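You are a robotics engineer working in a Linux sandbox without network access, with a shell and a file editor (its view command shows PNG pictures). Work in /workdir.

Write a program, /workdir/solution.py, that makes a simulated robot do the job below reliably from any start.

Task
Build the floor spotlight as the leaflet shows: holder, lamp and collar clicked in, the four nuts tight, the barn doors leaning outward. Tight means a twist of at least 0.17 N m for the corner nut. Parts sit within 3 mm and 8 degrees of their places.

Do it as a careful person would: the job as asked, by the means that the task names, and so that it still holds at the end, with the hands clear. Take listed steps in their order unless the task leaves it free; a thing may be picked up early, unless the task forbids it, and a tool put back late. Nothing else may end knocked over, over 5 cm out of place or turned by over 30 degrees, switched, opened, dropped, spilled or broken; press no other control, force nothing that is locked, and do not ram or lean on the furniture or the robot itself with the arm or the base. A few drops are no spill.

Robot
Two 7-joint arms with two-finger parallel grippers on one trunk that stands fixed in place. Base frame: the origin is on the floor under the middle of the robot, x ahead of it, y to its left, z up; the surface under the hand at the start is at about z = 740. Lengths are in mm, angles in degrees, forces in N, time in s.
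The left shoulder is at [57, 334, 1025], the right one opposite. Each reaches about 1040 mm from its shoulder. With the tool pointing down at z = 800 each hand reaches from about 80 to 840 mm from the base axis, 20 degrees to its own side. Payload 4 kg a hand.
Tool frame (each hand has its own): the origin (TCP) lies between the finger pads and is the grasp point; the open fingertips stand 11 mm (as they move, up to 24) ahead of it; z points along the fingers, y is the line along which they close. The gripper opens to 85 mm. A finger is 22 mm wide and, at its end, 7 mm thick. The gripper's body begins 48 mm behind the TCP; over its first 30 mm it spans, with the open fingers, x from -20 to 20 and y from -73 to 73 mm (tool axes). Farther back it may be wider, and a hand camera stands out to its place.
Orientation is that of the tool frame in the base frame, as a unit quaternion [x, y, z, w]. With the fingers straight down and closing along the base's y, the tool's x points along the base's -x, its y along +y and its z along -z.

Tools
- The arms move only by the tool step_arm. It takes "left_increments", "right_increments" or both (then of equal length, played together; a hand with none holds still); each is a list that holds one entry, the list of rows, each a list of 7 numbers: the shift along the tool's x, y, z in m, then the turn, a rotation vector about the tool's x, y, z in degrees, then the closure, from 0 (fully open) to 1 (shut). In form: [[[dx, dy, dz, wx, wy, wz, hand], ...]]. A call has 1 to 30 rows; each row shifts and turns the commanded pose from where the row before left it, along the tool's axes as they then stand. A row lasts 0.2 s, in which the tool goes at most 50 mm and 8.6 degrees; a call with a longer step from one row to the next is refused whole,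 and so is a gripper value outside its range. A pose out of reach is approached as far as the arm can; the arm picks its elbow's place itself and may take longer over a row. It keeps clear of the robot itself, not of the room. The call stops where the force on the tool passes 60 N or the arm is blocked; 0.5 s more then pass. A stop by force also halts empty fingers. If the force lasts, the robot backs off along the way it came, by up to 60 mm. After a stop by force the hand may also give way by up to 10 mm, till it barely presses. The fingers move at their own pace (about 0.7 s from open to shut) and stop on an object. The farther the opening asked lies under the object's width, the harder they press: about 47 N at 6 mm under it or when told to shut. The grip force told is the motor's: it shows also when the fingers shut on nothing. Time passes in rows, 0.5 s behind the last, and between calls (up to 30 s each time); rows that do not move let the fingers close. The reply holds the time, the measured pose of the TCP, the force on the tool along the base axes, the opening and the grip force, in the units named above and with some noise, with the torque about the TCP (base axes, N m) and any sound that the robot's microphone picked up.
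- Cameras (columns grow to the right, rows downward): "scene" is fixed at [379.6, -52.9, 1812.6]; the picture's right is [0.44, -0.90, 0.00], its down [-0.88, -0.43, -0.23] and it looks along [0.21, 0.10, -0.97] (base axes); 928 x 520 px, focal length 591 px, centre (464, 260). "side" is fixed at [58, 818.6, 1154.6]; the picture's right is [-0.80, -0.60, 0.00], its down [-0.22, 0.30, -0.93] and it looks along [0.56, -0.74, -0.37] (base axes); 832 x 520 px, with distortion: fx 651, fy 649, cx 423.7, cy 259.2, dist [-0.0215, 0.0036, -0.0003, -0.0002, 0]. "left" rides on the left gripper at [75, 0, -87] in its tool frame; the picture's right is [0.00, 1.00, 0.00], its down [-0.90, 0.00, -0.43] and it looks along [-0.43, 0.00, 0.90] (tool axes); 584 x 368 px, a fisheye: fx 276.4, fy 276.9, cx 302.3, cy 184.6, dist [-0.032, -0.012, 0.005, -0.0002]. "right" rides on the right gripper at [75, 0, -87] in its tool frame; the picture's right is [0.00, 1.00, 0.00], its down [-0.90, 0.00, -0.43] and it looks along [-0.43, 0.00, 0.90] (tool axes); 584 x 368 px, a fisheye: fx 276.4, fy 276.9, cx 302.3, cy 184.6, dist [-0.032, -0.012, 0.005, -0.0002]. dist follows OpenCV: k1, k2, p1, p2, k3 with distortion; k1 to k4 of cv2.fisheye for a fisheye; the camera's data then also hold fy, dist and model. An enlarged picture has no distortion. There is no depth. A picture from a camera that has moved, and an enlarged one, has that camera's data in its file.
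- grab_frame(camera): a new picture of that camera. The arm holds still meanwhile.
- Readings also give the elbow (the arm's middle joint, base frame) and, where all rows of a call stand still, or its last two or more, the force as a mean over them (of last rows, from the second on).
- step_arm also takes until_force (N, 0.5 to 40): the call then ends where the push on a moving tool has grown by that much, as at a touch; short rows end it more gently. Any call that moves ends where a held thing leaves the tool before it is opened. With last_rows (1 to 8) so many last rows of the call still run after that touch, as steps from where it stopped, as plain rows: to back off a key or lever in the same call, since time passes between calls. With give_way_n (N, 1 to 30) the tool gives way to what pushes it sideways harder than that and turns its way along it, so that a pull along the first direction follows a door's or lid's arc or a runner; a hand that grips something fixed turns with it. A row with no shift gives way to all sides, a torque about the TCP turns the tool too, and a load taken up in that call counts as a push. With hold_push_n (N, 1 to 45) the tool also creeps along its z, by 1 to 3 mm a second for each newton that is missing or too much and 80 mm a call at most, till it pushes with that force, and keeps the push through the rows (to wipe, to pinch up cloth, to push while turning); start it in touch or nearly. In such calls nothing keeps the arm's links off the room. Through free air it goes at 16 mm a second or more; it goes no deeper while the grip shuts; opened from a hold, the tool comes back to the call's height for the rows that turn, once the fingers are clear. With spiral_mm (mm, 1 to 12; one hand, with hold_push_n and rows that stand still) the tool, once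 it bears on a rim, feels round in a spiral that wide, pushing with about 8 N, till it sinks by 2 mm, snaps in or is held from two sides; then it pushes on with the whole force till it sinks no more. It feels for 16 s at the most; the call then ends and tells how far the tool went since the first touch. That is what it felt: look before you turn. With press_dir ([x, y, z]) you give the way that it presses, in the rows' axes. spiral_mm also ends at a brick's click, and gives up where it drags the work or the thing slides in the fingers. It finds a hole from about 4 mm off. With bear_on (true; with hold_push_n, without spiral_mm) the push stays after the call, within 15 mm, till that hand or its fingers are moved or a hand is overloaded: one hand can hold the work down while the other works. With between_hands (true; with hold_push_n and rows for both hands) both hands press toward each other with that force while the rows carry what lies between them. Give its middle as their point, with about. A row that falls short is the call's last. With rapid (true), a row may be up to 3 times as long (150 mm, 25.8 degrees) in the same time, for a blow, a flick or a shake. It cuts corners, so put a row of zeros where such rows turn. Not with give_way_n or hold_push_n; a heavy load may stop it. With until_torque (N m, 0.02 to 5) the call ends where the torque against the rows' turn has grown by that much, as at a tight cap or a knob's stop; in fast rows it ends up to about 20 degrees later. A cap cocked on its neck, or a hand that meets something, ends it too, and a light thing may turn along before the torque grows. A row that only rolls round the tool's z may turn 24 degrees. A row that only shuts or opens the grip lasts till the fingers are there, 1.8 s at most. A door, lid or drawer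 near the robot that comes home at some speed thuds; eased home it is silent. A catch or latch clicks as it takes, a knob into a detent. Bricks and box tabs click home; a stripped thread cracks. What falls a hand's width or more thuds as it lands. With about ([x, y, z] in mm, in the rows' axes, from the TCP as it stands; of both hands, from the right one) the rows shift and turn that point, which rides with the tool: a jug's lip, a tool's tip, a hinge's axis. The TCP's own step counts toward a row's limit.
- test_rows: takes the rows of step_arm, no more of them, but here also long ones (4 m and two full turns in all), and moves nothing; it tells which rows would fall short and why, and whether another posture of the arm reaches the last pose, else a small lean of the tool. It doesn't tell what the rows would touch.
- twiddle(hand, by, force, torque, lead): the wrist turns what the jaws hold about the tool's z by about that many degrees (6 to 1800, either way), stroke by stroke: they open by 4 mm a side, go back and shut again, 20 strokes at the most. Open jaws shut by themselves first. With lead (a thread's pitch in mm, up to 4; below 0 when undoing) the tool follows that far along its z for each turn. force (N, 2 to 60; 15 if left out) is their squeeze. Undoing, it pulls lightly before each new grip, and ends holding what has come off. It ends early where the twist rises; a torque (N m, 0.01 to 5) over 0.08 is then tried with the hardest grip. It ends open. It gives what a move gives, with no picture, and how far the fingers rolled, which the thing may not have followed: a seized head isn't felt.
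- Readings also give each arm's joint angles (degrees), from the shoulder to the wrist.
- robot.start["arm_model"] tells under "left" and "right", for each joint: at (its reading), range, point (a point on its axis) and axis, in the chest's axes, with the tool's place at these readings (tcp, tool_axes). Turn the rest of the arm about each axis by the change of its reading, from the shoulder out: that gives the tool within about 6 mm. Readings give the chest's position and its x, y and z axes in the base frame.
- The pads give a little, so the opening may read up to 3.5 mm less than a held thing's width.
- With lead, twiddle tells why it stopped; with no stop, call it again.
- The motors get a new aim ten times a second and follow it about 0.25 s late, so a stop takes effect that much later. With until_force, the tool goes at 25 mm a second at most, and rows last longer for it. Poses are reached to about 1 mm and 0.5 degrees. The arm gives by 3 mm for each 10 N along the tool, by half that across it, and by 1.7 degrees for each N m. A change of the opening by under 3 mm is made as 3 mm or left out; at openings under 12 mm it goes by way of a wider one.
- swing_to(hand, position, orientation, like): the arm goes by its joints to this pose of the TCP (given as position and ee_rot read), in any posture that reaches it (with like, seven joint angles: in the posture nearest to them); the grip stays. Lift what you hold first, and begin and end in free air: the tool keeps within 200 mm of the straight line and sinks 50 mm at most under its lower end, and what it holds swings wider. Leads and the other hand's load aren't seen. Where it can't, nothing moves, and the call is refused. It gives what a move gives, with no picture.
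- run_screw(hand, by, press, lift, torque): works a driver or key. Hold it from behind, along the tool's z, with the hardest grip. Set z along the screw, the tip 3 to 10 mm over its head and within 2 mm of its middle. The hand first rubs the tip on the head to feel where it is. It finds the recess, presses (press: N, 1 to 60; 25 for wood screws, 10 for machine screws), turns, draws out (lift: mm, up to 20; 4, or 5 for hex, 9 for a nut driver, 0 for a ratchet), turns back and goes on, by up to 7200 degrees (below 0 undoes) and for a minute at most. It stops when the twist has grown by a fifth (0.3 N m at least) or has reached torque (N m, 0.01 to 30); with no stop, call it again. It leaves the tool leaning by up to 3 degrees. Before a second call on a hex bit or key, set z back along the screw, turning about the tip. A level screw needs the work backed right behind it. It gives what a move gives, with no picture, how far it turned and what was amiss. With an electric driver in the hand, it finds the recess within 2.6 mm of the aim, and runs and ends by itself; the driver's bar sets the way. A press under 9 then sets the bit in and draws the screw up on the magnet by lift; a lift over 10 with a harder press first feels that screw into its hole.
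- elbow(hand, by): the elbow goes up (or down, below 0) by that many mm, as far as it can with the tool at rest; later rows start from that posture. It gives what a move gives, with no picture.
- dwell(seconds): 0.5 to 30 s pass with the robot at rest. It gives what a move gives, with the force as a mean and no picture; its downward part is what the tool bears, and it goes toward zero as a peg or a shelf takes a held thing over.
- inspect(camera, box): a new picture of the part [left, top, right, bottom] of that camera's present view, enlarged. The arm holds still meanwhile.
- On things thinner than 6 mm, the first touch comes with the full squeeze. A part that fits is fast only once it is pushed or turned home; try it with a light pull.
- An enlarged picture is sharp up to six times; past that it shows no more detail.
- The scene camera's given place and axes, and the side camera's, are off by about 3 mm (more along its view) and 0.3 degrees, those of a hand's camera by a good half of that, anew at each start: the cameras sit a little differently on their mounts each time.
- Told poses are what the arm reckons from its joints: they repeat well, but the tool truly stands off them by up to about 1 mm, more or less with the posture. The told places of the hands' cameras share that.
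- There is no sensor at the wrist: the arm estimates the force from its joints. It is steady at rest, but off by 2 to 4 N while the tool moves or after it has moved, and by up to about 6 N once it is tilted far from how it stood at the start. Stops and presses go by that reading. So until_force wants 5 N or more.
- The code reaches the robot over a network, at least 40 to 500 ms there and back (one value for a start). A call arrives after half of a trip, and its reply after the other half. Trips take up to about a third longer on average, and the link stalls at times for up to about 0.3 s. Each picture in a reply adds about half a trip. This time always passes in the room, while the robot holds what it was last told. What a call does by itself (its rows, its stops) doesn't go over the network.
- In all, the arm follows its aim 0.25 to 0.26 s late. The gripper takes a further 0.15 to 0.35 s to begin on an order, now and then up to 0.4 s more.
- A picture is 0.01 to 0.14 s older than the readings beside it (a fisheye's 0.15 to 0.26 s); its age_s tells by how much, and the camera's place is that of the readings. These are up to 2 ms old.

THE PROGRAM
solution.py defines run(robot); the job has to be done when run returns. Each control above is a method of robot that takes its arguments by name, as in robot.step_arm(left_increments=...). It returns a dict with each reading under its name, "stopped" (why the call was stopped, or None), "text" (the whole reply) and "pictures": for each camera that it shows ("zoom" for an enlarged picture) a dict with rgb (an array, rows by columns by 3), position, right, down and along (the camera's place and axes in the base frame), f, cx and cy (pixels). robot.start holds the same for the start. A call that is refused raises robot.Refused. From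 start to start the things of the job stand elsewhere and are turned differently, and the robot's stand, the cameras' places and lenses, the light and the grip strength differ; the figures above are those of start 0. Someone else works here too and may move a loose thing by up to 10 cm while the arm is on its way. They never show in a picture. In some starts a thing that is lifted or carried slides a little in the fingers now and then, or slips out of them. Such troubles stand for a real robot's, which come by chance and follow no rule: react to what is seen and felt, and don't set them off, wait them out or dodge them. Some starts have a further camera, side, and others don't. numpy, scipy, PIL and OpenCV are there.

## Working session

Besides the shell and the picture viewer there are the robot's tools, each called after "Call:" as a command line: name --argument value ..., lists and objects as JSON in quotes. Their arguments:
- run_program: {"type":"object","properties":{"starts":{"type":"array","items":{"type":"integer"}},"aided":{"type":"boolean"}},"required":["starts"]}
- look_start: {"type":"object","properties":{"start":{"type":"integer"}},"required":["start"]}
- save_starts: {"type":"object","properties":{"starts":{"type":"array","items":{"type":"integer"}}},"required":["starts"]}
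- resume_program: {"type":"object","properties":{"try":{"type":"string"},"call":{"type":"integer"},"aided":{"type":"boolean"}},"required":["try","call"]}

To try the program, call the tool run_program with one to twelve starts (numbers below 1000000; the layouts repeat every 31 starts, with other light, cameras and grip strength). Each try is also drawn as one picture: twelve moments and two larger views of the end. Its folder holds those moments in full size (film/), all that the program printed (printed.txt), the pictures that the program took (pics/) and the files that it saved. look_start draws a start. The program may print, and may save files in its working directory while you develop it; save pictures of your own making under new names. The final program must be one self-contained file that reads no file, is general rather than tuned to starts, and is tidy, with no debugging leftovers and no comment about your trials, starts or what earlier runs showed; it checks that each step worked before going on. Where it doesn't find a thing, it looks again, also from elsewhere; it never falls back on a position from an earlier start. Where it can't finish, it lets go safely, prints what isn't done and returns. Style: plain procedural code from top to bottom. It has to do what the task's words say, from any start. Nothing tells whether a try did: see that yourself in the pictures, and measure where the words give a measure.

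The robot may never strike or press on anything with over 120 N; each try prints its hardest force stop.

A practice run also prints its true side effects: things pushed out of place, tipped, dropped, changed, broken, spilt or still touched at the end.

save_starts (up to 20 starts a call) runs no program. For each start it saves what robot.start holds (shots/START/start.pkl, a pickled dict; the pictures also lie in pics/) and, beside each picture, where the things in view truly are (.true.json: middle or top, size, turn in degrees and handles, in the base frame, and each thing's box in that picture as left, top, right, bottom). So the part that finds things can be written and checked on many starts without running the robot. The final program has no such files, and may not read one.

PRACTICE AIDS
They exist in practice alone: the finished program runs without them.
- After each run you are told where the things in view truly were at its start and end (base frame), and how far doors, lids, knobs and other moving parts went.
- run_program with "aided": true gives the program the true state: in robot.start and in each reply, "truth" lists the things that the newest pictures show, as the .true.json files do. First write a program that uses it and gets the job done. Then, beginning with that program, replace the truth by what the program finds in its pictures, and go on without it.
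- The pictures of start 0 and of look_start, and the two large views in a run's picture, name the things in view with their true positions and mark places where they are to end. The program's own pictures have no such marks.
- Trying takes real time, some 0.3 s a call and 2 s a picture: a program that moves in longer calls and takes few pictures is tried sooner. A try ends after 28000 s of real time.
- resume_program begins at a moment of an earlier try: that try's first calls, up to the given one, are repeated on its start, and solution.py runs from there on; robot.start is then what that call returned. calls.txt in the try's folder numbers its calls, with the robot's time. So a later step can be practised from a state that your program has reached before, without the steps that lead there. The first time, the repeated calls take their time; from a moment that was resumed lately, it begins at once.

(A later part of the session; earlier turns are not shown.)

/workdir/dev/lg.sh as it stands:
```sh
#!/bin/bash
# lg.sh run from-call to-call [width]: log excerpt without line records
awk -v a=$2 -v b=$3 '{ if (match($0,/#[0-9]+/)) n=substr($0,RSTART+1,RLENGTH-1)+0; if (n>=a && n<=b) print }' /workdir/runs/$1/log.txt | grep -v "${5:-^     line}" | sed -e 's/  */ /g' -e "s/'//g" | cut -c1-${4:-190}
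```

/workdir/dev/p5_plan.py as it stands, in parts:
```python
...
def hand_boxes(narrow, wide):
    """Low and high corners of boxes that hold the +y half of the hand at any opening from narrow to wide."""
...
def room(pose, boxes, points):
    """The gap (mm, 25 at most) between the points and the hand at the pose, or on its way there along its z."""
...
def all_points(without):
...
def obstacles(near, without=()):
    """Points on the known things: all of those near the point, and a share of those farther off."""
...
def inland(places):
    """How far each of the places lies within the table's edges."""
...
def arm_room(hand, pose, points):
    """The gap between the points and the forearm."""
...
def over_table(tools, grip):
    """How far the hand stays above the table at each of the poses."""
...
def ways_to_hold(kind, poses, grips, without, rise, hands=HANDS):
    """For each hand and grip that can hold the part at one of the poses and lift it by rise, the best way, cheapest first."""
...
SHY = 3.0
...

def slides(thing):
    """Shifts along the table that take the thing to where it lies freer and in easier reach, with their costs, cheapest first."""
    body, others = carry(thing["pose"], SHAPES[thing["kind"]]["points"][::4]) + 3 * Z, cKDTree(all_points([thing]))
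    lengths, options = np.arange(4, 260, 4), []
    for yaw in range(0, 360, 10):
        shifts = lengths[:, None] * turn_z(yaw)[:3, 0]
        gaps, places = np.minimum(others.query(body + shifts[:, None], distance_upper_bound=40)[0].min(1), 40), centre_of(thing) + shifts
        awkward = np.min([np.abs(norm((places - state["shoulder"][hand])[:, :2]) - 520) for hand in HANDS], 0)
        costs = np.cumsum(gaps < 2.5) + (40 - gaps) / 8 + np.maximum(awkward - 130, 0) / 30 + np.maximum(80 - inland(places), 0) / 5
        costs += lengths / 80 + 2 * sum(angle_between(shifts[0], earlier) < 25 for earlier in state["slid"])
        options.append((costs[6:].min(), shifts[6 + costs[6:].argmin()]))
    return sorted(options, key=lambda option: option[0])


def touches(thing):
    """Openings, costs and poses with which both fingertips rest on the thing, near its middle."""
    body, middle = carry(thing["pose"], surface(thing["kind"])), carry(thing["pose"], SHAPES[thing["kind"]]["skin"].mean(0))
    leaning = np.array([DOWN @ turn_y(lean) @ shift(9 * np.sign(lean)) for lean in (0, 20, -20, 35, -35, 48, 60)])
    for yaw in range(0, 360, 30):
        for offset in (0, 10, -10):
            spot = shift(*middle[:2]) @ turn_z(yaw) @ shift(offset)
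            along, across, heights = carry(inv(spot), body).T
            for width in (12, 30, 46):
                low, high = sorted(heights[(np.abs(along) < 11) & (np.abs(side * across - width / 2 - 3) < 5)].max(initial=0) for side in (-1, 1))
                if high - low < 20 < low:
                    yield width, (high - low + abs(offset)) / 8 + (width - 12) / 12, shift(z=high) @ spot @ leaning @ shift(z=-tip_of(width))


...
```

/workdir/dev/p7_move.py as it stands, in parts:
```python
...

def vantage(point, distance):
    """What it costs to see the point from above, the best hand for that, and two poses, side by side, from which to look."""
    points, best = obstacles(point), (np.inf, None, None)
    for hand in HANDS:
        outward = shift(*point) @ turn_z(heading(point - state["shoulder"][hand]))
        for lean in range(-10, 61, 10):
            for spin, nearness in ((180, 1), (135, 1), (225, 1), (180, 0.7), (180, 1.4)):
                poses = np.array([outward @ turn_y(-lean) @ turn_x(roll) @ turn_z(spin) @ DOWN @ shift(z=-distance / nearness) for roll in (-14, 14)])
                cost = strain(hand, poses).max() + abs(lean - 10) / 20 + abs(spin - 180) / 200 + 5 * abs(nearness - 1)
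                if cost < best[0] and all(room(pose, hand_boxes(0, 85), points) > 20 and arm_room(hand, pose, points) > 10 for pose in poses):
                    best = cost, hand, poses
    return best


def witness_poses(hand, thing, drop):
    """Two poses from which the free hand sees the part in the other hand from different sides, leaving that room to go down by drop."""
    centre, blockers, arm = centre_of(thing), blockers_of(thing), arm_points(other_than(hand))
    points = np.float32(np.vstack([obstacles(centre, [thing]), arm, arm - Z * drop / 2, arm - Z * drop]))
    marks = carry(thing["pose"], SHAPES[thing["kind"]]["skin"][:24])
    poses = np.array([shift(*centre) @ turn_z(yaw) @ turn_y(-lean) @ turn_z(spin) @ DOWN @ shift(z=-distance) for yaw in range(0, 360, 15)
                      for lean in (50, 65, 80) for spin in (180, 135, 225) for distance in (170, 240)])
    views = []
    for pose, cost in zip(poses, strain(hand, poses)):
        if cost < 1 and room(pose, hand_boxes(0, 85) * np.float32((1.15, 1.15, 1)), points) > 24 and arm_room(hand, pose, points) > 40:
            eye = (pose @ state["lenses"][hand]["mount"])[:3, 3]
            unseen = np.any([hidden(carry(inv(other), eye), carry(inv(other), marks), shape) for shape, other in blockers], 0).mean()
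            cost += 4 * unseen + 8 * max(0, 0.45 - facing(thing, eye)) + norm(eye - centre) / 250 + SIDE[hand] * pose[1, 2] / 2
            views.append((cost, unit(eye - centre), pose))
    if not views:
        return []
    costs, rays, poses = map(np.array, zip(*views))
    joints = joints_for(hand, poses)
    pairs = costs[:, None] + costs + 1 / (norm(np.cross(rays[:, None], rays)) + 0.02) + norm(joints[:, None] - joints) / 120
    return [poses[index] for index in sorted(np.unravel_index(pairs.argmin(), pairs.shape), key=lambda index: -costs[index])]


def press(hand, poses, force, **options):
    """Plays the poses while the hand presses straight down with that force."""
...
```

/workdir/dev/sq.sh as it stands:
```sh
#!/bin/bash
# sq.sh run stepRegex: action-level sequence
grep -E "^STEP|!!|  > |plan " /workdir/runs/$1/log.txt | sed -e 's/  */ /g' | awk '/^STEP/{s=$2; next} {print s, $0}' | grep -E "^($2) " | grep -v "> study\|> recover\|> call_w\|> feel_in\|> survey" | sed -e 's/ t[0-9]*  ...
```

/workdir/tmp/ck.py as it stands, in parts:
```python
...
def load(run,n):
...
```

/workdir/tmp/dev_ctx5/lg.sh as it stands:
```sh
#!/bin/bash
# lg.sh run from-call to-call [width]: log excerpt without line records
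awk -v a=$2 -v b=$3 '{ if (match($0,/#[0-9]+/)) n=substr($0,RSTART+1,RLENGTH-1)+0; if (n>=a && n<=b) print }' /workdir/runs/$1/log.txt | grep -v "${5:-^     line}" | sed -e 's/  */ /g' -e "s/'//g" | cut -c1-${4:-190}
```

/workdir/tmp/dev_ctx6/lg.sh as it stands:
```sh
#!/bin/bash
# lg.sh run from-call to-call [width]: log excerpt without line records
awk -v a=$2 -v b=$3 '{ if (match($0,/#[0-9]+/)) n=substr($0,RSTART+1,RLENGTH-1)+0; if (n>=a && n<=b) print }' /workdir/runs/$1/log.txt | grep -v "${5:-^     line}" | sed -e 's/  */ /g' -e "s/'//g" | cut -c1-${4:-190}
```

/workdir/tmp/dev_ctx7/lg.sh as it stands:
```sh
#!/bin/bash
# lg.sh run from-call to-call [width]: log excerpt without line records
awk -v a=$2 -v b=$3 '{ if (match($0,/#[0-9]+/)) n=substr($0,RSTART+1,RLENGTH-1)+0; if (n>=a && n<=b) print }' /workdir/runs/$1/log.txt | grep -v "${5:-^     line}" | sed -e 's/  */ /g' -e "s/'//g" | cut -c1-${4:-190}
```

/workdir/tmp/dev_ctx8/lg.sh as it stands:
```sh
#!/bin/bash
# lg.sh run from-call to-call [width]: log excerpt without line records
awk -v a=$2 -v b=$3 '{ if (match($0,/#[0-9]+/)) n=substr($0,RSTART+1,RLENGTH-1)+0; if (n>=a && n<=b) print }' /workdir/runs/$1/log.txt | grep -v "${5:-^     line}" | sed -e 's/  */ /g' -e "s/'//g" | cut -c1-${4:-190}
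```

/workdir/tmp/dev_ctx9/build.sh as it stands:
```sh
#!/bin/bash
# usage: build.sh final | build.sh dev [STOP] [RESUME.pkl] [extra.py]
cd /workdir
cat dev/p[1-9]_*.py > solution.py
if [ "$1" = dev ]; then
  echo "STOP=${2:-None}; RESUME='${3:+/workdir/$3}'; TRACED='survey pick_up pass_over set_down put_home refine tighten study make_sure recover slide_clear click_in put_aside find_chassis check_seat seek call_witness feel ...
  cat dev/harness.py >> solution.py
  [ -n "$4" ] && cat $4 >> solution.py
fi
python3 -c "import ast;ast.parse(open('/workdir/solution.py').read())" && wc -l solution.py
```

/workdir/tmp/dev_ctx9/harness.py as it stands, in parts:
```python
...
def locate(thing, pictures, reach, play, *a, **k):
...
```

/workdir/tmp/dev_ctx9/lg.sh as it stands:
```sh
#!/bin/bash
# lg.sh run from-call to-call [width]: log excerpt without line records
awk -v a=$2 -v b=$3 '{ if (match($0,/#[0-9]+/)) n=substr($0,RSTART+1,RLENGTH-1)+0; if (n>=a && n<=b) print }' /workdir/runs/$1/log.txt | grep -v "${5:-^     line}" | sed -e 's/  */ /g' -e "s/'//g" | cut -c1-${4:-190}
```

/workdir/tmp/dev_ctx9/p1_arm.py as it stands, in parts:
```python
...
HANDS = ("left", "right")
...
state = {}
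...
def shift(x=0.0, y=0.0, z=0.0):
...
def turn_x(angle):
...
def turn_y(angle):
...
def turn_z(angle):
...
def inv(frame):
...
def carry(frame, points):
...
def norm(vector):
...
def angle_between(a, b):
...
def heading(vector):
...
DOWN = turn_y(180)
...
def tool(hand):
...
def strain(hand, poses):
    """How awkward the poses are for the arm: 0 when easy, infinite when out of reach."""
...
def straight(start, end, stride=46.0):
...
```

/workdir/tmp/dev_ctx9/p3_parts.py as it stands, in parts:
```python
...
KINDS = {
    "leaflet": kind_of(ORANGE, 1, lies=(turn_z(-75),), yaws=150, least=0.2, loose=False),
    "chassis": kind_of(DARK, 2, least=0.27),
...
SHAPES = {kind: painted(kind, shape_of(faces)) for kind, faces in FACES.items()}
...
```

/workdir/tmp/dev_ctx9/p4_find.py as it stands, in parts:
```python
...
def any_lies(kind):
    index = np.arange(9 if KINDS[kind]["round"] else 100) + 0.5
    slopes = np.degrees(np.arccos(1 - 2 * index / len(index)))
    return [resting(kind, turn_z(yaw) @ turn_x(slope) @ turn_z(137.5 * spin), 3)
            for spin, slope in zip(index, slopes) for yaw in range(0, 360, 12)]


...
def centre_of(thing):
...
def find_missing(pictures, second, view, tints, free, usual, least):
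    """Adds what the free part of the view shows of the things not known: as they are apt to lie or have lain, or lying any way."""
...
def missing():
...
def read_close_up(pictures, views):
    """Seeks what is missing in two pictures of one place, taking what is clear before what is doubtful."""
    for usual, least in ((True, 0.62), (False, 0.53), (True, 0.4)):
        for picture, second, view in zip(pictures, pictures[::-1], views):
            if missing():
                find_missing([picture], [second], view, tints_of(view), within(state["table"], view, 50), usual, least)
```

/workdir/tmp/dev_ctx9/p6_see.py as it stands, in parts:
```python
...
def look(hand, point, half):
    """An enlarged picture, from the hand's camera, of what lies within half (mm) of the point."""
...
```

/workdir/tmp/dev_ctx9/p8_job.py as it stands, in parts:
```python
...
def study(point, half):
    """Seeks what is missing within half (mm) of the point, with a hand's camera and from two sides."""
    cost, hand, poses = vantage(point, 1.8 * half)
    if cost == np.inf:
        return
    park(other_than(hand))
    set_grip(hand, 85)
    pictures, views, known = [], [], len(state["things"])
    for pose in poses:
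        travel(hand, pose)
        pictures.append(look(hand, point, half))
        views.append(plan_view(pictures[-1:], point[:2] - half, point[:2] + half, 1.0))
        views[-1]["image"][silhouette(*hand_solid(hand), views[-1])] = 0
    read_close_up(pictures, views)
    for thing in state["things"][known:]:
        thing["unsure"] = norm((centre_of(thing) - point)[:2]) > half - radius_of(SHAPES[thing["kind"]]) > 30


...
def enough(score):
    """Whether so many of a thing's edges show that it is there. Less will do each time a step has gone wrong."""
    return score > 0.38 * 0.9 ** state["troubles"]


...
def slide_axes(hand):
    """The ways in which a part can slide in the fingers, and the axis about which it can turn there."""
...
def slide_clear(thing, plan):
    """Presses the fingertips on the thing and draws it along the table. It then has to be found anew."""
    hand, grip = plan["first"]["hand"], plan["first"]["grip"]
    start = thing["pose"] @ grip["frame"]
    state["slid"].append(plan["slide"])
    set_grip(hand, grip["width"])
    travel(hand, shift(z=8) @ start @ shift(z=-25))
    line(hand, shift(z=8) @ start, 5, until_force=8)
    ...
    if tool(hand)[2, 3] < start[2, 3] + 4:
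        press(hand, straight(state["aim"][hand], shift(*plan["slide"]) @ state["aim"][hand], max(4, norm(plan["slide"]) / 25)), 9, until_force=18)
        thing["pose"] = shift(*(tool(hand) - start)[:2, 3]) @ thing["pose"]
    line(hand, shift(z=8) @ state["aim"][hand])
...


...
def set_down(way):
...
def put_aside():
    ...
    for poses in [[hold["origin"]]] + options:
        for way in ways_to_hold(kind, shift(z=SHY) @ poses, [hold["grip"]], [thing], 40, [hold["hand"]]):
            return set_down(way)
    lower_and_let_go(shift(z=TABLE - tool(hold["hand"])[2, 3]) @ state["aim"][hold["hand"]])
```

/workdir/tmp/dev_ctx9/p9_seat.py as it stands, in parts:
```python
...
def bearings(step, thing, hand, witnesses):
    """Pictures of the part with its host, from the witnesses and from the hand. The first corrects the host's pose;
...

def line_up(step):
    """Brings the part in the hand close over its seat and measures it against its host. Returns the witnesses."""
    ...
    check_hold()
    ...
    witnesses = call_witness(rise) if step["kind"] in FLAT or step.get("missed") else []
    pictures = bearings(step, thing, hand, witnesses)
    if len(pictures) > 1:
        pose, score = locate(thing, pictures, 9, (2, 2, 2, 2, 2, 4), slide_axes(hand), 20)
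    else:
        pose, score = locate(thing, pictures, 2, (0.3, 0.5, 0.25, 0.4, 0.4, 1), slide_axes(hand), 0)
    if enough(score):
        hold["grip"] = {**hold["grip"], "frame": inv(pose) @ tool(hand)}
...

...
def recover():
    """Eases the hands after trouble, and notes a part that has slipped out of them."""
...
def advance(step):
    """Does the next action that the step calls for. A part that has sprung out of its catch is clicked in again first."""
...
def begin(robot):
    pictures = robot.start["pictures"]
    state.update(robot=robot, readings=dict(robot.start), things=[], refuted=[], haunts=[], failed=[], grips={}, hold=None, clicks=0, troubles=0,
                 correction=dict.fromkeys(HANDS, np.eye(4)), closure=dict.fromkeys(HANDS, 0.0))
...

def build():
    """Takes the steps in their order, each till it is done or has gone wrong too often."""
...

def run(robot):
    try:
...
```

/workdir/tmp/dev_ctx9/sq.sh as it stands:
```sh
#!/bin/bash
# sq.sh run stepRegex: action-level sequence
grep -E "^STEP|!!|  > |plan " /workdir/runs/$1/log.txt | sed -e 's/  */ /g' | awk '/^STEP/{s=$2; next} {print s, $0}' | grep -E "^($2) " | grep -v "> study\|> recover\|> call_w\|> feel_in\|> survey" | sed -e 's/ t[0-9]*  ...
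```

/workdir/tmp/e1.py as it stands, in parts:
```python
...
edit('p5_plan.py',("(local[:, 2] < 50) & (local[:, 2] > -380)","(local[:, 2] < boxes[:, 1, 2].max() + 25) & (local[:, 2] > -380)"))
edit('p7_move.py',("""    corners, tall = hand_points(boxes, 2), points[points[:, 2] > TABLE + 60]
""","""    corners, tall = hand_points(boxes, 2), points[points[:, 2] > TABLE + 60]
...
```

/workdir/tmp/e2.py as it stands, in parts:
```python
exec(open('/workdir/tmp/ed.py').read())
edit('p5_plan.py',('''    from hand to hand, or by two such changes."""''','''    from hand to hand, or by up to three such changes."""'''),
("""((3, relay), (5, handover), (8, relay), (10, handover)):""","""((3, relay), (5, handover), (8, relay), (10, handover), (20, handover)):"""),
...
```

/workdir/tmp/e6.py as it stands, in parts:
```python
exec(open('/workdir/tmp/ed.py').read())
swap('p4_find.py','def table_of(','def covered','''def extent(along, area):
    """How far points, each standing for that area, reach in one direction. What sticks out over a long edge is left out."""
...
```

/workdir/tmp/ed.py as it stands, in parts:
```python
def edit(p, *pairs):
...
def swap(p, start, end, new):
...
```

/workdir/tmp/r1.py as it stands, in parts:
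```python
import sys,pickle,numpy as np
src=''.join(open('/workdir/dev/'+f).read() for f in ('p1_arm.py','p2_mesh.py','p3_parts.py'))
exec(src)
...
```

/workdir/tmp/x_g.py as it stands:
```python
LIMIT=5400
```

```bash
cd /workdir && dev/lg.sh 035_start82 385 408 170 "xxx" | grep -v "^ line" | tail -22; dev/lg.sh 035_start85 1353 1460 170 | grep -A1 "locate leaf"|head -12; python3 dev/mont.py 4 400 $(ls runs/035_start85/o1355* runs/035_start85/o1410* runs/035_start85/o1509* runs/035_start85/o1651* | awk -F/ '!s[substr($3,1,5)]++')
```

```text
 plan -1.3 first:right lean0 w3 gap25 gc0.7 last:right lean0 w3 gap16 gc0.7 0.7s
 > pick_up #391 t585 real727
 travel right [509.9 118.8 861.2] ways 1 lack 0 err [1.0 0.2 0.8] [-0.1 -0.0 0.2] q [ 40 54 -12 55 10 72 32] 1s
 locate plain panel 0.56 at [509.3 115.9 785.5] moved [0.0 -0.0 -0.0] [0.0 0.0 -0.1] o0396_088.jpg 0.0s
 truth off [0.7 -0.9 0.5] tilt 0 mine 0 yaw -98.0 mine 82
 #398 t592 step_arm {until_force: 8} [509.6 118.7 830.9] F [0.9 -0.2 2.2] w 13.2 
 shut right 2.8 F [1.4 -0.1 1.3]
STEP 6 plain panel #400
 plan 0.0 last:right lean0 w3 gap17 gc0.7 0.0s
 > put_home #400 t596 real736
 travel right [655.8 -111.3 976.6] ways 1 lack 0 err [0.4 -0.7 -0.7] [0.1 0.2 0.3] q [17 50 -8 42 6 88 39] 3s
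 > call_witness #402 t598 real742
 travel left [577.7 19.1 1001.3] ways 1 lack 0 err [0.8 0.4 0.8] [0.1 -0.3 0.1] q [ -8 32 -25 116 -110 36 106] 5s
 locate chassis 0.26 at [628.3 -91.5 805.8] moved [13.5 0.9 0.0] [-0.1 0.0 -3.5] o0407_089.jpg 0.2s
 locate chassis 0.69 at [646.9 -91.0 805.7] moved [32.1 1.4 -0.0] [0.0 0.0 -19.0] o0407_090.jpg 0.3s
 locate chassis 0.80 at [647.0 -91.1 805.6] moved [0.1 -0.1 -0.1] [-0.0 0.0 -0.0] o0409_091.jpg 0.1s
 elbow left [-3.1, 50.9, -2.4, 101.3, -96.6, 73.3, 107.1]
 travel left [611.4 47.4 959.0] ways 1 lack 0 err [0.9 -0.4 0.3] [-0.1 0.0 0.1] q [ -3 51 -2 101 -97 73 107] 3s
 locate chassis 0.82 at [646.7 -90.7 806.1] moved [-0.2 0.5 0.5] [0.1 -0.0 -0.1] o0414_092.jpg 0.1s
 locate chassis 0.63 at [647.5 -90.0 806.1] moved [0.5 1.1 0.5] [0.0 -0.1 -0.1] o0416_093.jpg 0.1s
 locate plain panel 0.81 at [655.1 -114.1 928.7] moved [0.8 0.1 -0.4] [1.0 -1.0 -0.3] o0416_094.jpg 0.3s
 truth off [-0.1 0.1 0.3] tilt 2 mine 1 yaw -118.0 mine 62
 locate leaf 0.79 at [538.9 232.5 750.5] moved [0.3 0.7 0.7] [2.1 -0.6 -0.2] o1355_257.jpg 0.1s
 truth off [0.1 0.5 -0.5] tilt 55 mine 58 yaw 160.0 mine 159
--
 locate leaf 0.79 at [537.7 232.5 747.9] moved [-1.1 0.4 -2.2] [-1.3 0.3 -0.1] o1387_258.jpg 0.1s
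 truth off [1.3 0.5 3.1] tilt 67 mine 67 yaw 167.0 mine 167
--
 locate leaf 0.79 at [538.0 232.6 750.1] moved [0.4 0.6 1.0] [1.5 -1.1 0.3] o1410_259.jpg 0.1s
 truth off [-0.0 0.4 -0.1] tilt 56 mine 59 yaw 161.0 mine 161
--
 locate leaf 0.75 at [537.4 231.5 751.0] moved [-0.1 -0.4 1.6] [-0.8 -0.5 0.5] o1432_260.jpg 0.1s
 truth off [0.6 1.5 -1.0] tilt 56 mine 56 yaw 161.0 mine 161
--
```

View /workdir/tmp/m.png

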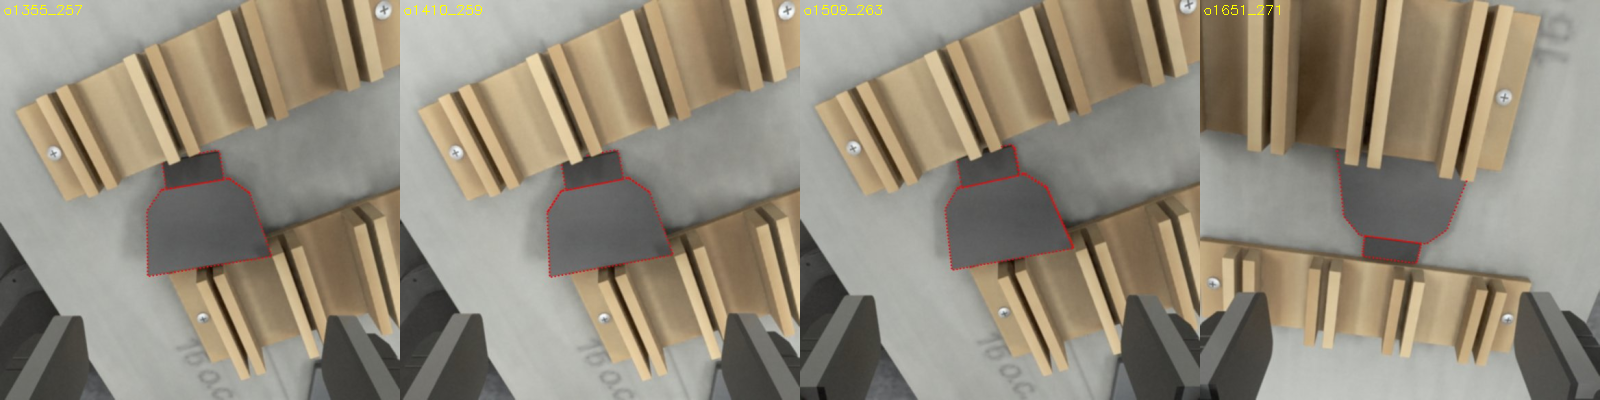

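```bash
cd /workdir && export OMP_NUM_THREADS=1 OPENBLAS_NUM_THREADS=1 && cat tmp/g8.py tmp/g7.py; ls runs/035_start85/ck13[45]* runs/035_start85/ck164*
```

```text
import sys; args=sys.argv[1:]; sys.argv=sys.argv[:1]
exec(open('/workdir/tmp/g3.py').read())
ims=[]
for a in args:
    run,n=a.split(':'); g=state['grips']
    state.update(pickle.load(open('/workdir/runs/%s/ck%04d.pkl'%(run.replace('/','_start'),int(n)),'rb'))); state['grips']=g; state.setdefault('slid',[])
    step=next(s for s in state['steps'] if not s['done']); t0=time.time(); p,t=plan_for(step); extra=[]
    if t is None: t=loose(step['kind'])[0]; print(a,'none')
    else:
        s=p['first']['pose']@p['first']['grip']['frame']; SHAPES['pads']=pads_at(p['first']['grip']['width']); extra=[('pads',s,(0,0,255))]
        if 'slide' in p: extra+=[('pads',shift(*p['slide'])@s,(0,160,0)),(t['kind'],shift(*p['slide'])@t['pose'],(255,0,0))]
        print(a,centre_of(t).round(),'t%.0f'%angle_between(t['pose'][:3,2],Z),'%.1f'%p['cost'],p['first']['hand'],'lean %.0f'%angle_between(s[:3,2],-Z),'h %.1f'%over_table(s,p['first']['grip']),p['slide'][:2].round() if 'slide' in p else desc(p),'shoves',[(round(c,1),v[:2].round().tolist()) for c,v in slides(t)[:2]],'%.1fs'%(time.time()-t0))
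    ims.append(top(centre_of(t),150,extra=extra,label=a))
sheet(ims)
import sys; sys.argv=sys.argv[:1]
exec(open('/workdir/tmp/g3.py').read())
SHAPES['pads']=pads_at(24); ims=[]
def allcases():
    yield from cases()
    upto(22,15); yield 22,'filter',loose('filter')[0],STEPS[15]
    for i in (3,8): upto(i,2); yield i,'lamp',loose('lamp')[0],STEPS[2]
for i,w,t,step in allcases():
    t0=time.time(); p=slide_for(t); extra=[]
    if 'slide' in p:
        s=t['pose']@p['first']['grip']['frame']; SHAPES['pads']=pads_at(p['first']['grip']['width'])
        extra=[('pads',s,(0,0,255)),('pads',shift(*p['slide'])@s,(0,160,0)),(t['kind'],shift(*p['slide'])@t['pose'],(255,0,0))]
        print(i,'%.1f'%p['cost'],p['first']['hand'],'lean %.0f'%angle_between(s[:3,2],-Z),'h %.1f'%over_table(s,p['first']['grip']),p['slide'][:2].round(),'best shove %.1f'%slides(t)[0][0],'%.1fs'%(time.time()-t0))
    else: print(i,'none')
    ims.append(top(centre_of(t),170,extra=extra,label='%d'%i))
sheet(ims)
runs/035_start85/ck1345.pkl
runs/035_start85/ck1355.pkl
runs/035_start85/ck1646.pkl
```

```bash
cd /workdir && export OMP_NUM_THREADS=1 OPENBLAS_NUM_THREADS=1 && cat > tmp/e3.py <<'EOF'
exec(open('/workdir/tmp/ed.py').read())
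swap('p5_plan.py','def slides(thing):','def touches(thing):','''def relief_of(points, corner):
    """A map, one cell to the mm from that corner on, of how high the things with these points stand, their rims left out."""
    relief = np.zeros((700, 700))
    np.maximum.at(relief, tuple(np.int32(points[:, :2] - corner).clip(0, 699).T), points[:, 2])
    return ndimage.grey_erosion(ndimage.grey_dilation(relief, 9), 12)


def slides(thing):
    """Shifts along the table that take the thing to where it lies freer and in easier reach, with their costs, cheapest first."""
    body, others, corner = carry(thing["pose"], SHAPES[thing["kind"]]["points"][::4]), all_points([thing]), centre_of(thing)[:2] - 350
    lengths, options, tree, relief = np.arange(4, 260, 4), [], cKDTree(others[:, :2]), relief_of(others, corner)
    for yaw in range(0, 360, 10):
        shifts = lengths[:, None] * turn_z(yaw)[:3, 0]
        places, bodies = centre_of(thing) + shifts, (body + shifts[:, None])[..., :2]
        gaps = np.minimum(tree.query(bodies, distance_upper_bound=35)[0].min(1), 35)
        clashes = (relief[tuple(np.int32(bodies - corner).T)].T > body[:, 2] + 2.5).sum(1)
        awkward = np.min([np.abs(norm((places - state["shoulder"][hand])[:, :2]) - 520) for hand in HANDS], 0)
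        costs = np.cumsum(np.minimum(clashes / 8, 1)) + (35 - gaps) / 5 + np.maximum(awkward - 130, 0) / 30 + np.maximum(80 - inland(places), 0) / 5
        costs += lengths / 80 + 2 * sum(angle_between(shifts[0], earlier) < 25 for earlier in state["slid"])
        options.append((costs[6:].min(), shifts[6 + costs[6:].argmin()]))
    return sorted(options, key=lambda option: option[0])


''')
edit('p3_parts.py',("yaws=150, least=0.2,","yaws=150, least=0.14,"))
EOF
python3 tmp/e3.py; python3 tmp/g8.py 035/85:1345 035/85:1355 035/85:1646; cp tmp/m.png tmp/m1.png; python3 tmp/g7.py
```

```text
{'holder': 176, 'reflector': 154, 'ring': 154, 'lens': 154, 'nut': 176, 'lamp': 472, 'louvred panel': 186, 'plain panel': 186, 'mount': 22, 'collar': 148, 'filter': 176, 'leaf': 564} 3.681955575942993
035/85:1345 [539. 232. 750.] t55 29.3 left lean 0 h 16.2 [-28.   5.] shoves [(np.float64(9.3), [-28.0, 5.0]), (np.float64(9.3), [-5.0, -28.0])] 0.7s
035/85:1355 [539. 233. 751.] t58 26.4 left lean 0 h 16.4 [-28.   5.] shoves [(np.float64(9.1), [-5.0, -28.0]), (np.float64(9.4), [-28.0, 5.0])] 0.8s
035/85:1646 [554. 229. 742.] t70 31.5 left lean 0 h 7.5 [-28.   5.] shoves [(np.float64(11.5), [-28.0, 5.0]), (np.float64(12.2), [28.0, 0.0])] 1.0s
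5 0.8 left lean 0 h 22.8 [10. 55.] best shove 0.7 0.3s
5 0.6 left lean 0 h 7.5 [-7. 39.] best shove 0.5 0.3s
9 1.0 left lean 0 h 23.6 [14. 79.] best shove 1.0 0.4s
16 3.9 left lean 35 h 2.6 [ 149. -178.] best shove 2.9 0.5s
20 1.3 left lean 0 h 10.7 [83. 48.] best shove 1.2 0.4s
22 7.4 left lean 0 h 25.2 [-26. -10.] best shove 6.0 1.4s
23 7.4 left lean 0 h 20.3 [-24.  14.] best shove 7.3 0.4s
24 4.9 left lean 35 h 2.6 [-241.   88.] best shove 3.3 0.3s
24 0.4 left lean 0 h 2.6 [ 6. 32.] best shove 0.4 0.4s
22 3.3 right lean 35 h 2.9 [ -82. -142.] best shove 2.0 0.6s
3 6.1 left lean 20 h 22.5 [  5. -28.] best shove 4.4 1.0s
8 9.3 left lean 35 h 19.4 [ -5. -28.] best shove 2.5 1.5s
```

View /workdir/tmp/m.png

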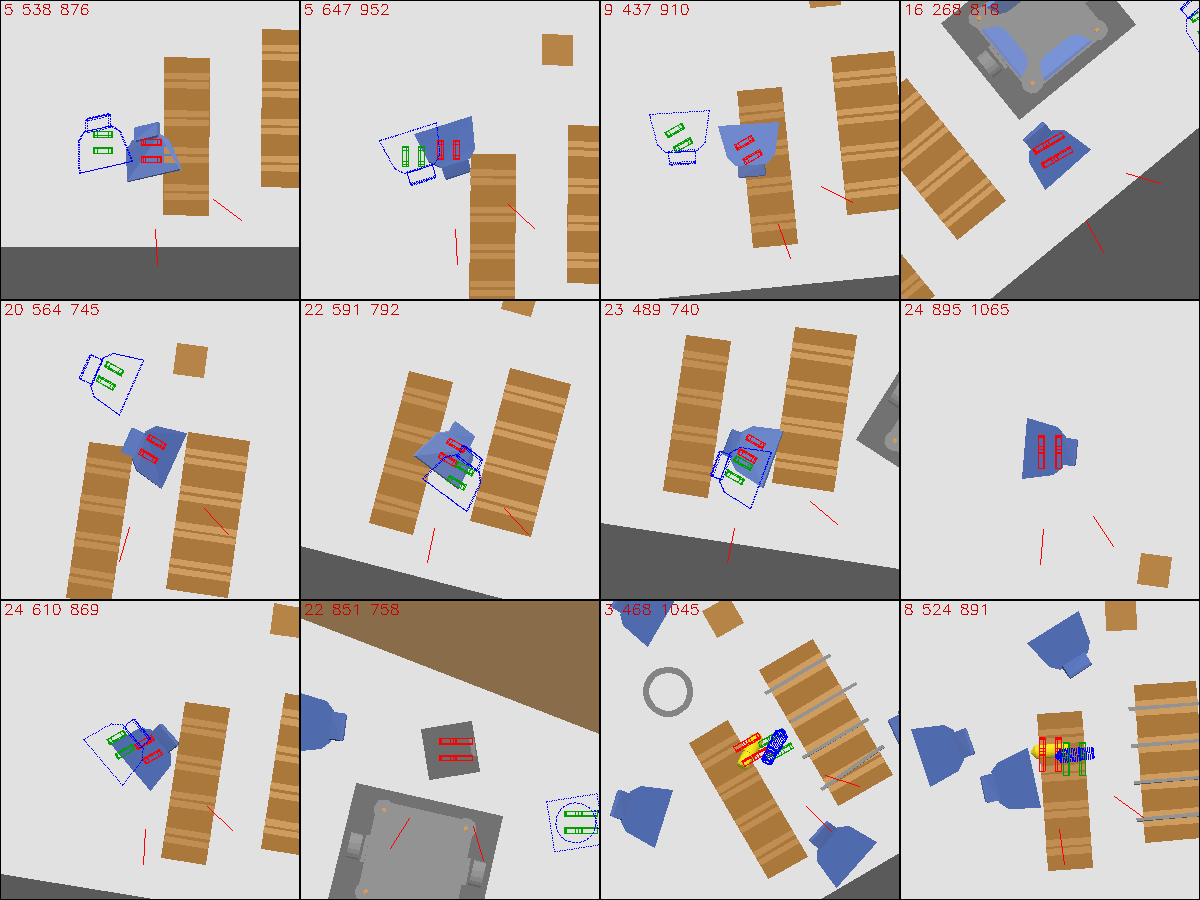

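```bash
cd /workdir && export OMP_NUM_THREADS=1 OPENBLAS_NUM_THREADS=1 && cat > tmp/e4.py <<'EOF'
exec(open('/workdir/tmp/ed.py').read())
edit('p5_plan.py',("""        gaps = np.minimum(tree.query(bodies, distance_upper_bound=35)[0].min(1), 35)
""","""        crowding = 35 - np.minimum(tree.query(bodies, distance_upper_bound=35)[0], 35)
"""),("""        costs = np.cumsum(np.minimum(clashes / 8, 1)) + (35 - gaps) / 5 + np.maximum(awkward - 130, 0) / 30 + np.maximum(80 - inland(places), 0) / 5
        costs += lengths / 80 + 2 * sum""","""        costs = np.cumsum(np.minimum(clashes / 8, 1)) + crowding.mean(1) / 4 + crowding.max(1) / 15 + lengths / 80
        costs += np.maximum(awkward - 130, 0) / 30 + np.interp(inland(places), (20, 35, 80), (30, 2, 0))
        costs += 2 * sum"""))
EOF
python3 tmp/e4.py; python3 tmp/g7.py; python3 tmp/g8.py 035/85:1345 035/85:1355 035/85:1646; dev/sq.sh 035_start84 "1[6-9]" 2500 | sed -e 's/ [lr] L[0-9]* w12 g0 gc0.0//g'
```

```text
5 0.8 left lean 0 h 22.8 [10. 55.] best shove 0.7 0.3s
5 0.6 left lean 0 h 7.5 [-7. 39.] best shove 0.5 0.3s
9 1.0 left lean 0 h 23.6 [14. 79.] best shove 1.0 0.4s
16 3.9 left lean 35 h 2.6 [ 149. -178.] best shove 2.9 0.5s
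20 1.3 left lean 0 h 10.7 [83. 48.] best shove 1.2 0.4s
22 6.6 left lean 20 h 26.1 [122. -22.] best shove 5.7 1.4s
23 7.1 left lean 0 h 20.3 [-26.  10.] best shove 7.0 0.4s
24 4.9 left lean 35 h 2.6 [-241.   88.] best shove 3.3 0.3s
24 0.4 left lean 0 h 2.6 [ 6. 32.] best shove 0.4 0.4s
22 3.3 right lean 35 h 2.9 [ -82. -142.] best shove 2.0 0.6s
3 6.6 left lean 20 h 22.5 [  5. -28.] best shove 3.9 1.0s
8 none
035/85:1345 [539. 232. 750.] t55 29.8 left lean 0 h 16.7 [-26. -10.] shoves [(np.float64(9.6), [-26.0, -10.0]), (np.float64(9.8), [-28.0, 5.0])] 0.7s
035/85:1355 [539. 233. 751.] t58 27.0 left lean 0 h 17.0 [-24. -14.] shoves [(np.float64(9.9), [-24.0, -14.0]), (np.float64(9.9), [-21.0, -18.0])] 0.7s
035/85:1646 [554. 229. 742.] t70 32.8 left lean 0 h 7.5 [-43.   8.] shoves [(np.float64(12.7), [-43.0, 8.0]), (np.float64(13.9), [28.0, 0.0])] 1.0s
make_sure #1052;make_sure #1065;make_sure #1079;make_sure #1092;plan 9.5 l L8 w30 g25 gc1.1 taken w3;refine #1104;plan 6.5 l L8 w30 g25 gc1.1 taken w3;pick_up #1106;plan 6.3 l L180 w30 g0 gc1.1 taken w3;pass_over #1117;plan 0.0 last:r L50 w3 g15 gc1.0;put_home #1137;check_seat #1162;plan 10.7 l L17 w30 g5 gc1.5 taken w3;refine #1173;plan 7.7 l L17 w30 g5 gc1.5 taken w3;pick_up #1175;!! the leaf could not be gripped;make_sure #1186;plan 20.5 slide [18.0 21.4 0.0];refine #1200;plan 17.5 slide [18.0 21.4 0.0];slide_clear #1202;make_sure #1210;plan 8.9 l L6 w30 g13 gc1.2 taken w3;refine #1222;plan 5.9 l L5 w30 g13 gc1.2 taken w3;pick_up #1224;!! the leaf could not be gripped;make_sure #1234;plan 10.0 l L19 w30 g11 gc1.3 taken w3;refine #1246;plan 7.0 l L18 w30 g10 gc1.3 taken w3;pick_up #1248;!! the leaf could not be gripped;make_sure #1258;plan 20.4 slide [4.9 27.6 0.0];refine #1270;plan 17.4 slide [4.9 27.6 0.0];slide_clear #1272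;make_sure #1280;plan 10.9 l L5 w30 g17 gc1.2 taken w3;refine #1292;plan 7.9 l L4 w30 g18 gc1.2 taken w3;pick_up #1294;!! the leaf could not be gripped;make_sure #1304;plan 20.4 slide [26.3 9.6 0.0];refine #1316;plan 17.4 slide [26.3 9.6 0.0];slide_clear #1318;make_sure #1326;plan 20.4 slide [-9.6 26.3 0.0];refine #1338;plan 17.4 slide [-9.6 26.3 0.0];slide_clear #1340;make_sure #1348;plan 11.4 l L6 w31 g25 gc3.9 taken w3;refine #1360;plan 8.4 l L5 w31 g25 gc3.9 taken w3;pick_up #1362;!! the leaf could not be gripped;make_sure #1372;plan 20.4 slide [-21.4 18.0 0.0];refine #1384;plan 17.4 slide [-21.4 18.0 0.0];slide_clear #1386;make_sure #1394;plan 11.4 l L6 w31 g25 gc3.9 taken w3;refine #1406;plan 8.4 l L5 w31 g25 gc3.9 taken w3;pick_up #1408;!! the leaf could not be gripped;make_sure #1418;plan 20.4 slide [-27.6 4.9 0.0];refine #1430;plan 17.4 slide [-27.6 4.9 0.0];slide_clear #1432;make_sure #1440;plan 14.0 l L17 w30 g2 gc1.5 taken w3;refine #1452;plan 10.8 l L17 w30 g2 gc1.5 taken w3;pick_up #1454;plan 6.7 l L180 w30 g0 gc1.5 taken w3;pass_over #1466;plan 0.0 last:r L38 w3 g21 gc1.0;put_home #1487;check_seat #1510;plan 8.5 l L5 w30 g25 gc1.2 taken w3;refine #1521;plan 5.5 l L3 w30 g25 gc1.2 taken w3;pick_up #1523;plan 5.4 l L180 w30 g0 gc1.2 taken w3;pass_over #1534;plan 0.0 last:r L25 w3 g14 gc0.9;put_home #1554;chec
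```

View /workdir/tmp/m.png

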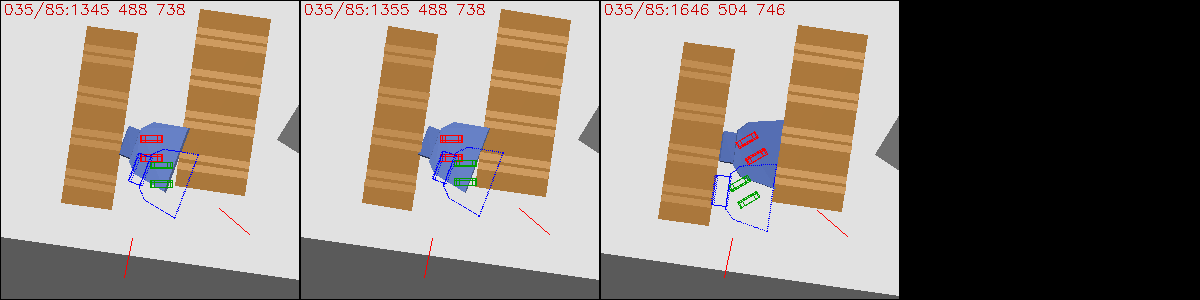

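```bash
cd /workdir && grep -B2 "hold_push_n': 9.0" runs/035_start85/log.txt | grep "#" | sed -e 's/step_arm//' -e "s/'//g" | cut -c1-175 | head -12; grep "hold_push_n': 9.0" runs/033_start23/log.txt | cut -c1-150 | head -3;  grep "locate leaf\|plan" runs/033_start23/log.txt | cut -c1-110 | head -5; dev/lg.sh 035_start84 1222 1234 170 | grep -v "travel\|STEP"
```

```text
   #1360 t2051  {until_force: 5} [540.7 231.2 781.5] F [0.7 1.3 0.8] w 11.6 stopped in row 4 (left hand): the force on the tool changed by as much as was asked; the commanded 
   #1361 t2053  {hold_push_n: 9.0, until_force: 18} [512.3 225.8 775.0] F [0.7 0.4 0.2] w 11.6 
   #1392 t2089  {until_force: 5} [538.3 231.4 784.5] F [-0.2 1.8 2.9] w 11.6 stopped in row 4 (left hand): the force on the tool changed by as much as was asked; the commanded
   #1393 t2091  {hold_push_n: 9.0, until_force: 18} [566.5 226.1 779.7] F [2.1 1.1 0.6] w 11.6 
   #1415 t2118  {until_force: 5} [539.9 230.4 781.0] F [1.1 1.4 0.5] w 12.5 stopped in row 5 (left hand): the force on the tool changed by as much as was asked; the commanded 
   #1416 t2120  {hold_push_n: 9.0, until_force: 18} [564.7 243.2 776.3] F [-0.8 -0.4 5.7] w 12.5 
   #1437 t2147  {until_force: 5} [539.6 240.6 779.0] F [0.9 1.8 1.0] w 11.9 stopped in row 5 (left hand): the force on the tool changed by as much as was asked; the commanded 
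   #1438 t2149  {hold_push_n: 9.0, until_force: 18} [525.7 222.9 780.8] F [3.6 7.4 9.4] w 12.5 
   #1459 t2176  {until_force: 5} [538.9 231.6 780.6] F [0.4 1.7 0.2] w 11.6 stopped in row 5 (left hand): the force on the tool changed by as much as was asked; the commanded 
   #1460 t2178  {hold_push_n: 9.0, until_force: 18} [561.4 215.2 781.9] F [0.0 5.5 7.2] w 11.9 
   #1492 t2224  {until_force: 5} [540.4 231.7 780.8] F [0.0 1.3 1.5] w 11.9 stopped in row 4 (left hand): the force on the tool changed by as much as was asked; the commanded 
   #1493 t2226  {hold_push_n: 9.0, until_force: 18} [523.7 250.6 775.7] F [2.6 -1.6 7.3] w 12.5 
   #75 t109 step_arm {'hold_push_n': 9.0} [486.5 82.1 766.3] F [-4.1 -2.3 9.8] w 11.9 
 > refine #1222 t1896 real2831
 locate leaf 0.73 at [654.8 223.8 757.9] moved [-0.1 0.4 -0.5] [-0.6 -1.0 0.2] o1224_227.jpg 0.1s
 truth off [1.2 0.2 1.1] tilt 67 mine 68 yaw 54.0 mine 54
 plan 5.9 first:left lean5 w30 gap13 gc1.2 taken w3 4.2s
 > pick_up #1224 t1897 real2837
 locate leaf 0.61 at [655.0 223.9 757.9] moved [0.3 0.1 -0.1] [0.0 0.1 -0.1] o1229_228.jpg 0.0s
 truth off [1.0 0.1 1.1] tilt 67 mine 68 yaw 54.0 mine 54
 #1231 t1907 step_arm {until_force: 8} [678.8 207.3 782.8] F [-1.8 0.6 7.7] w 38.9 
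 !! pick_up the leaf could not be gripped
 > recover #1233 t1909 real2847
 > make_sure #1234 t1912 real2849
 > study #1234 t1912 real2849
```

```bash
cd /workdir && export OMP_NUM_THREADS=1 OPENBLAS_NUM_THREADS=1 && cat > tmp/e5.py <<'EOF'
exec(open('/workdir/tmp/ed.py').read())
edit('p8_job.py',("""        press(hand, straight(state["aim"][hand], shift(*plan["slide"]) @ state["aim"][hand], max(4, norm(plan["slide"]) / 25)), 9, until_force=18)
""","""        here = state["aim"][hand]
        press(hand, [here] * 6 + straight(here, shift(*plan["slide"]) @ here, max(3, norm(plan["slide"]) / 19)), 9, until_force=18)
"""),("with a hand's camera and from two sides.","with a hand's camera and from three sides."),
("""        for way in ways_to_hold(kind, shift(z=SHY) @ poses, [hold["grip"]], [thing], 40, [hold["hand"]]):
            return set_down(way)
""","""        for way in ways_to_hold(kind, shift(z=SHY) @ poses, [hold["grip"]], [thing], 40, [hold["hand"]]):
            set_down(way)
            thing["unsure"] = True
            return
"""))
swap('p7_move.py','def vantage(','def witness_poses','''def vantage(point, distance):
    """What it costs to see the point from above, the best hand for that, and three poses, not in one line, from which to look."""
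    points, best = obstacles(point), (np.inf, None, None)
    for hand in HANDS:
        outward = shift(*point) @ turn_z(heading(point - state["shoulder"][hand]))
        for lean in range(-10, 61, 10):
            for third, extra in ((min(lean + 24, 65), max(0, lean - 41) / 10), (lean - 22, 0.5), (lean + 10, 2)):
                for spin, nearness in ((180, 1), (135, 1), (225, 1), (180, 0.7), (180, 1.4)):
                    poses = np.array([outward @ turn_y(-pitch) @ turn_x(roll) @ turn_z(spin) @ DOWN @ shift(z=-distance / nearness)
                                      for pitch, roll in ((lean, -14), (third, 0), (lean, 14))])
                    cost = strain(hand, poses).max() + extra + abs(lean - 10) / 20 + abs(spin - 180) / 200 + 5 * abs(nearness - 1)
                    if cost < best[0] and all(room(pose, hand_boxes(0, 85), points) > 20 and arm_room(hand, pose, points) > 10
                                              and over_table(pose, {"width": 85}) > 15 for pose in poses):
                        best = cost, hand, poses
    return best


''')
edit('p4_find.py',('''    """Seeks what is missing in two pictures of one place, taking what is clear before what is doubtful."""''','''    """Seeks what is missing in several pictures of one place, taking what is clear before what is doubtful."""'''),
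("""        for picture, second, view in zip(pictures, pictures[::-1], views):
            if missing():
                find_missing([picture], [second], view,""","""        for picture, view in zip(pictures, views):
            if missing():
                others = [other for other in pictures if other is not picture]
                find_missing([picture], others, view,"""),
("np.arccos(1 - 2 * index / len(index))","np.arccos(1 - (1 if \"panel\" in kind else 2) * index / len(index))"))
EOF
python3 tmp/e5.py; cat > tmp/h3.py <<'EOF'
exec(open('/workdir/tmp/ck.py').read())
load('035_start65',45); seen=set()
for f in sorted(glob.glob('/workdir/tmp/sur_*.pkl')):
    L=int(f.split('start')[1][:-4])%31
    if L in seen: continue
    seen.add(L); state['things']=pickle.load(open(f,'rb')); out=[]; t0=time.time()
    for t in state['things']:
        if t['kind'] in ('leaf','lamp','mount','filter','holder'):
            for half in (100,150):
                c,h,p=vantage(np.append(centre_of(t)[:2],750),1.8*half)
                if c>2: out.append('%s%d:%.1f/%s'%(t['kind'][:4],half,c,'' if p is None else [round(angle_between(q[:3,2],-Z)) for q in p[:2]]))
    print(L,*out,'%.0fs'%(time.time()-t0))
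EOF
python3 tmp/h3.py
```

```text
10 1s
16 leaf100:3.0/[17, 32] 1s
17 1s
20 1s
23 1s
27 1s
3 1s
5 1s
8 1s
9 1s
0 1s
19 hold100:3.0/[24, 44] 1s
2 1s
21 1s
24 leaf100:2.9/[24, 44] 1s
7 1s
14 1s
18 leaf100:2.5/[24, 30] 1s
22 filt100:2.1/[17, 34] leaf100:2.5/[24, 30] 1s
1 1s
13 1s
4 1s
```

```bash
cd /workdir && export OMP_NUM_THREADS=1 OPENBLAS_NUM_THREADS=1 && cat > tmp/e6.py <<'EOF'
exec(open('/workdir/tmp/ed.py').read())
edit('p9_seat.py',("""    pictures = bearings(step, thing, hand, witnesses)
    if len(pictures) > 1:
        pose, score = locate(thing, pictures, 9, (2, 2, 2, 2, 2, 4), slide_axes(hand), 20)
    else:
        pose, score = locate(thing, pictures, 2, (0.3, 0.5, 0.25, 0.4, 0.4, 1), slide_axes(hand), 0)
""","""    pose, score = sight_in_hand(bearings(step, thing, hand, witnesses))
"""),('''def line_up(step):''','''def sight_in_hand(pictures):
    """The pose and score of the part in the hand. Several pictures also show one that has swung round between the pads."""
    hand, thing = state["hold"]["hand"], state["hold"]["thing"]
    if len(pictures) == 1:
        return locate(thing, pictures, 2, (0.3, 0.5, 0.25, 0.4, 0.4, 1), slide_axes(hand), 0)
    pads, held, sights = tool(hand) @ shift(z=18), thing["pose"], []
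    for swung in (0, 30, -30, 60, -60):
        if not sights or sights[0][1] < 0.55:
            thing["pose"] = pads @ turn_y(swung) @ inv(pads) @ held
            pose, score = locate(thing, pictures, 9, (2, 2, 2, 2, 2, 4), slide_axes(hand), 20)
            sights.append((pose, score - (0.08 if swung else 0)))
    thing["pose"] = held
    return max(sights, key=lambda sight: sight[1])


def line_up(step):'''),
("haunts=[], failed=[], grips={}","haunts=[], grips={}"))
swap('p9_seat.py','def build():','def run(robot)','''def work_at(step):
    """Acts till the step is done or has gone wrong too often."""
    state.update(troubles=0, failed=[], slid=[])
    troubled = False
    for _ in range(100):
        try:
            if troubled:
                recover()
            troubled = False
            advance(step)
        except (Trouble, state["robot"].Refused) as trouble:
            print("%s: %s" % (step["kind"], trouble))
            state["troubles"], troubled = state["troubles"] + 1, True
        if step["done"] or state["troubles"] > 12:
            return


def build():
    """Takes the steps in their order, and goes no further than one that cannot be done."""
    for step in state["steps"]:
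        if not step["done"]:
            work_at(step)
        if not step["done"]:
            return


''')
edit('p8_job.py',('0.9 ** state["troubles"]','0.9 ** min(state["troubles"], 6)'))
EOF
python3 tmp/e6.py; echo "MOST=12" >> tmp/x_g.py; dev/build.sh dev "" "" tmp/x_g.py; python3 tmp/g1.py 6 2>&1 | tail -22 | cut -c1-150
```

```text
2413 solution.py
6 lamp:lR0/w15/g25/c8 leaf:lH8/w30/g25/c8 leaf:lH20/w30/g4/c9 leaf:lH20/w30/g25/c10 leaf:lH20/w30/g7/c11 21
```

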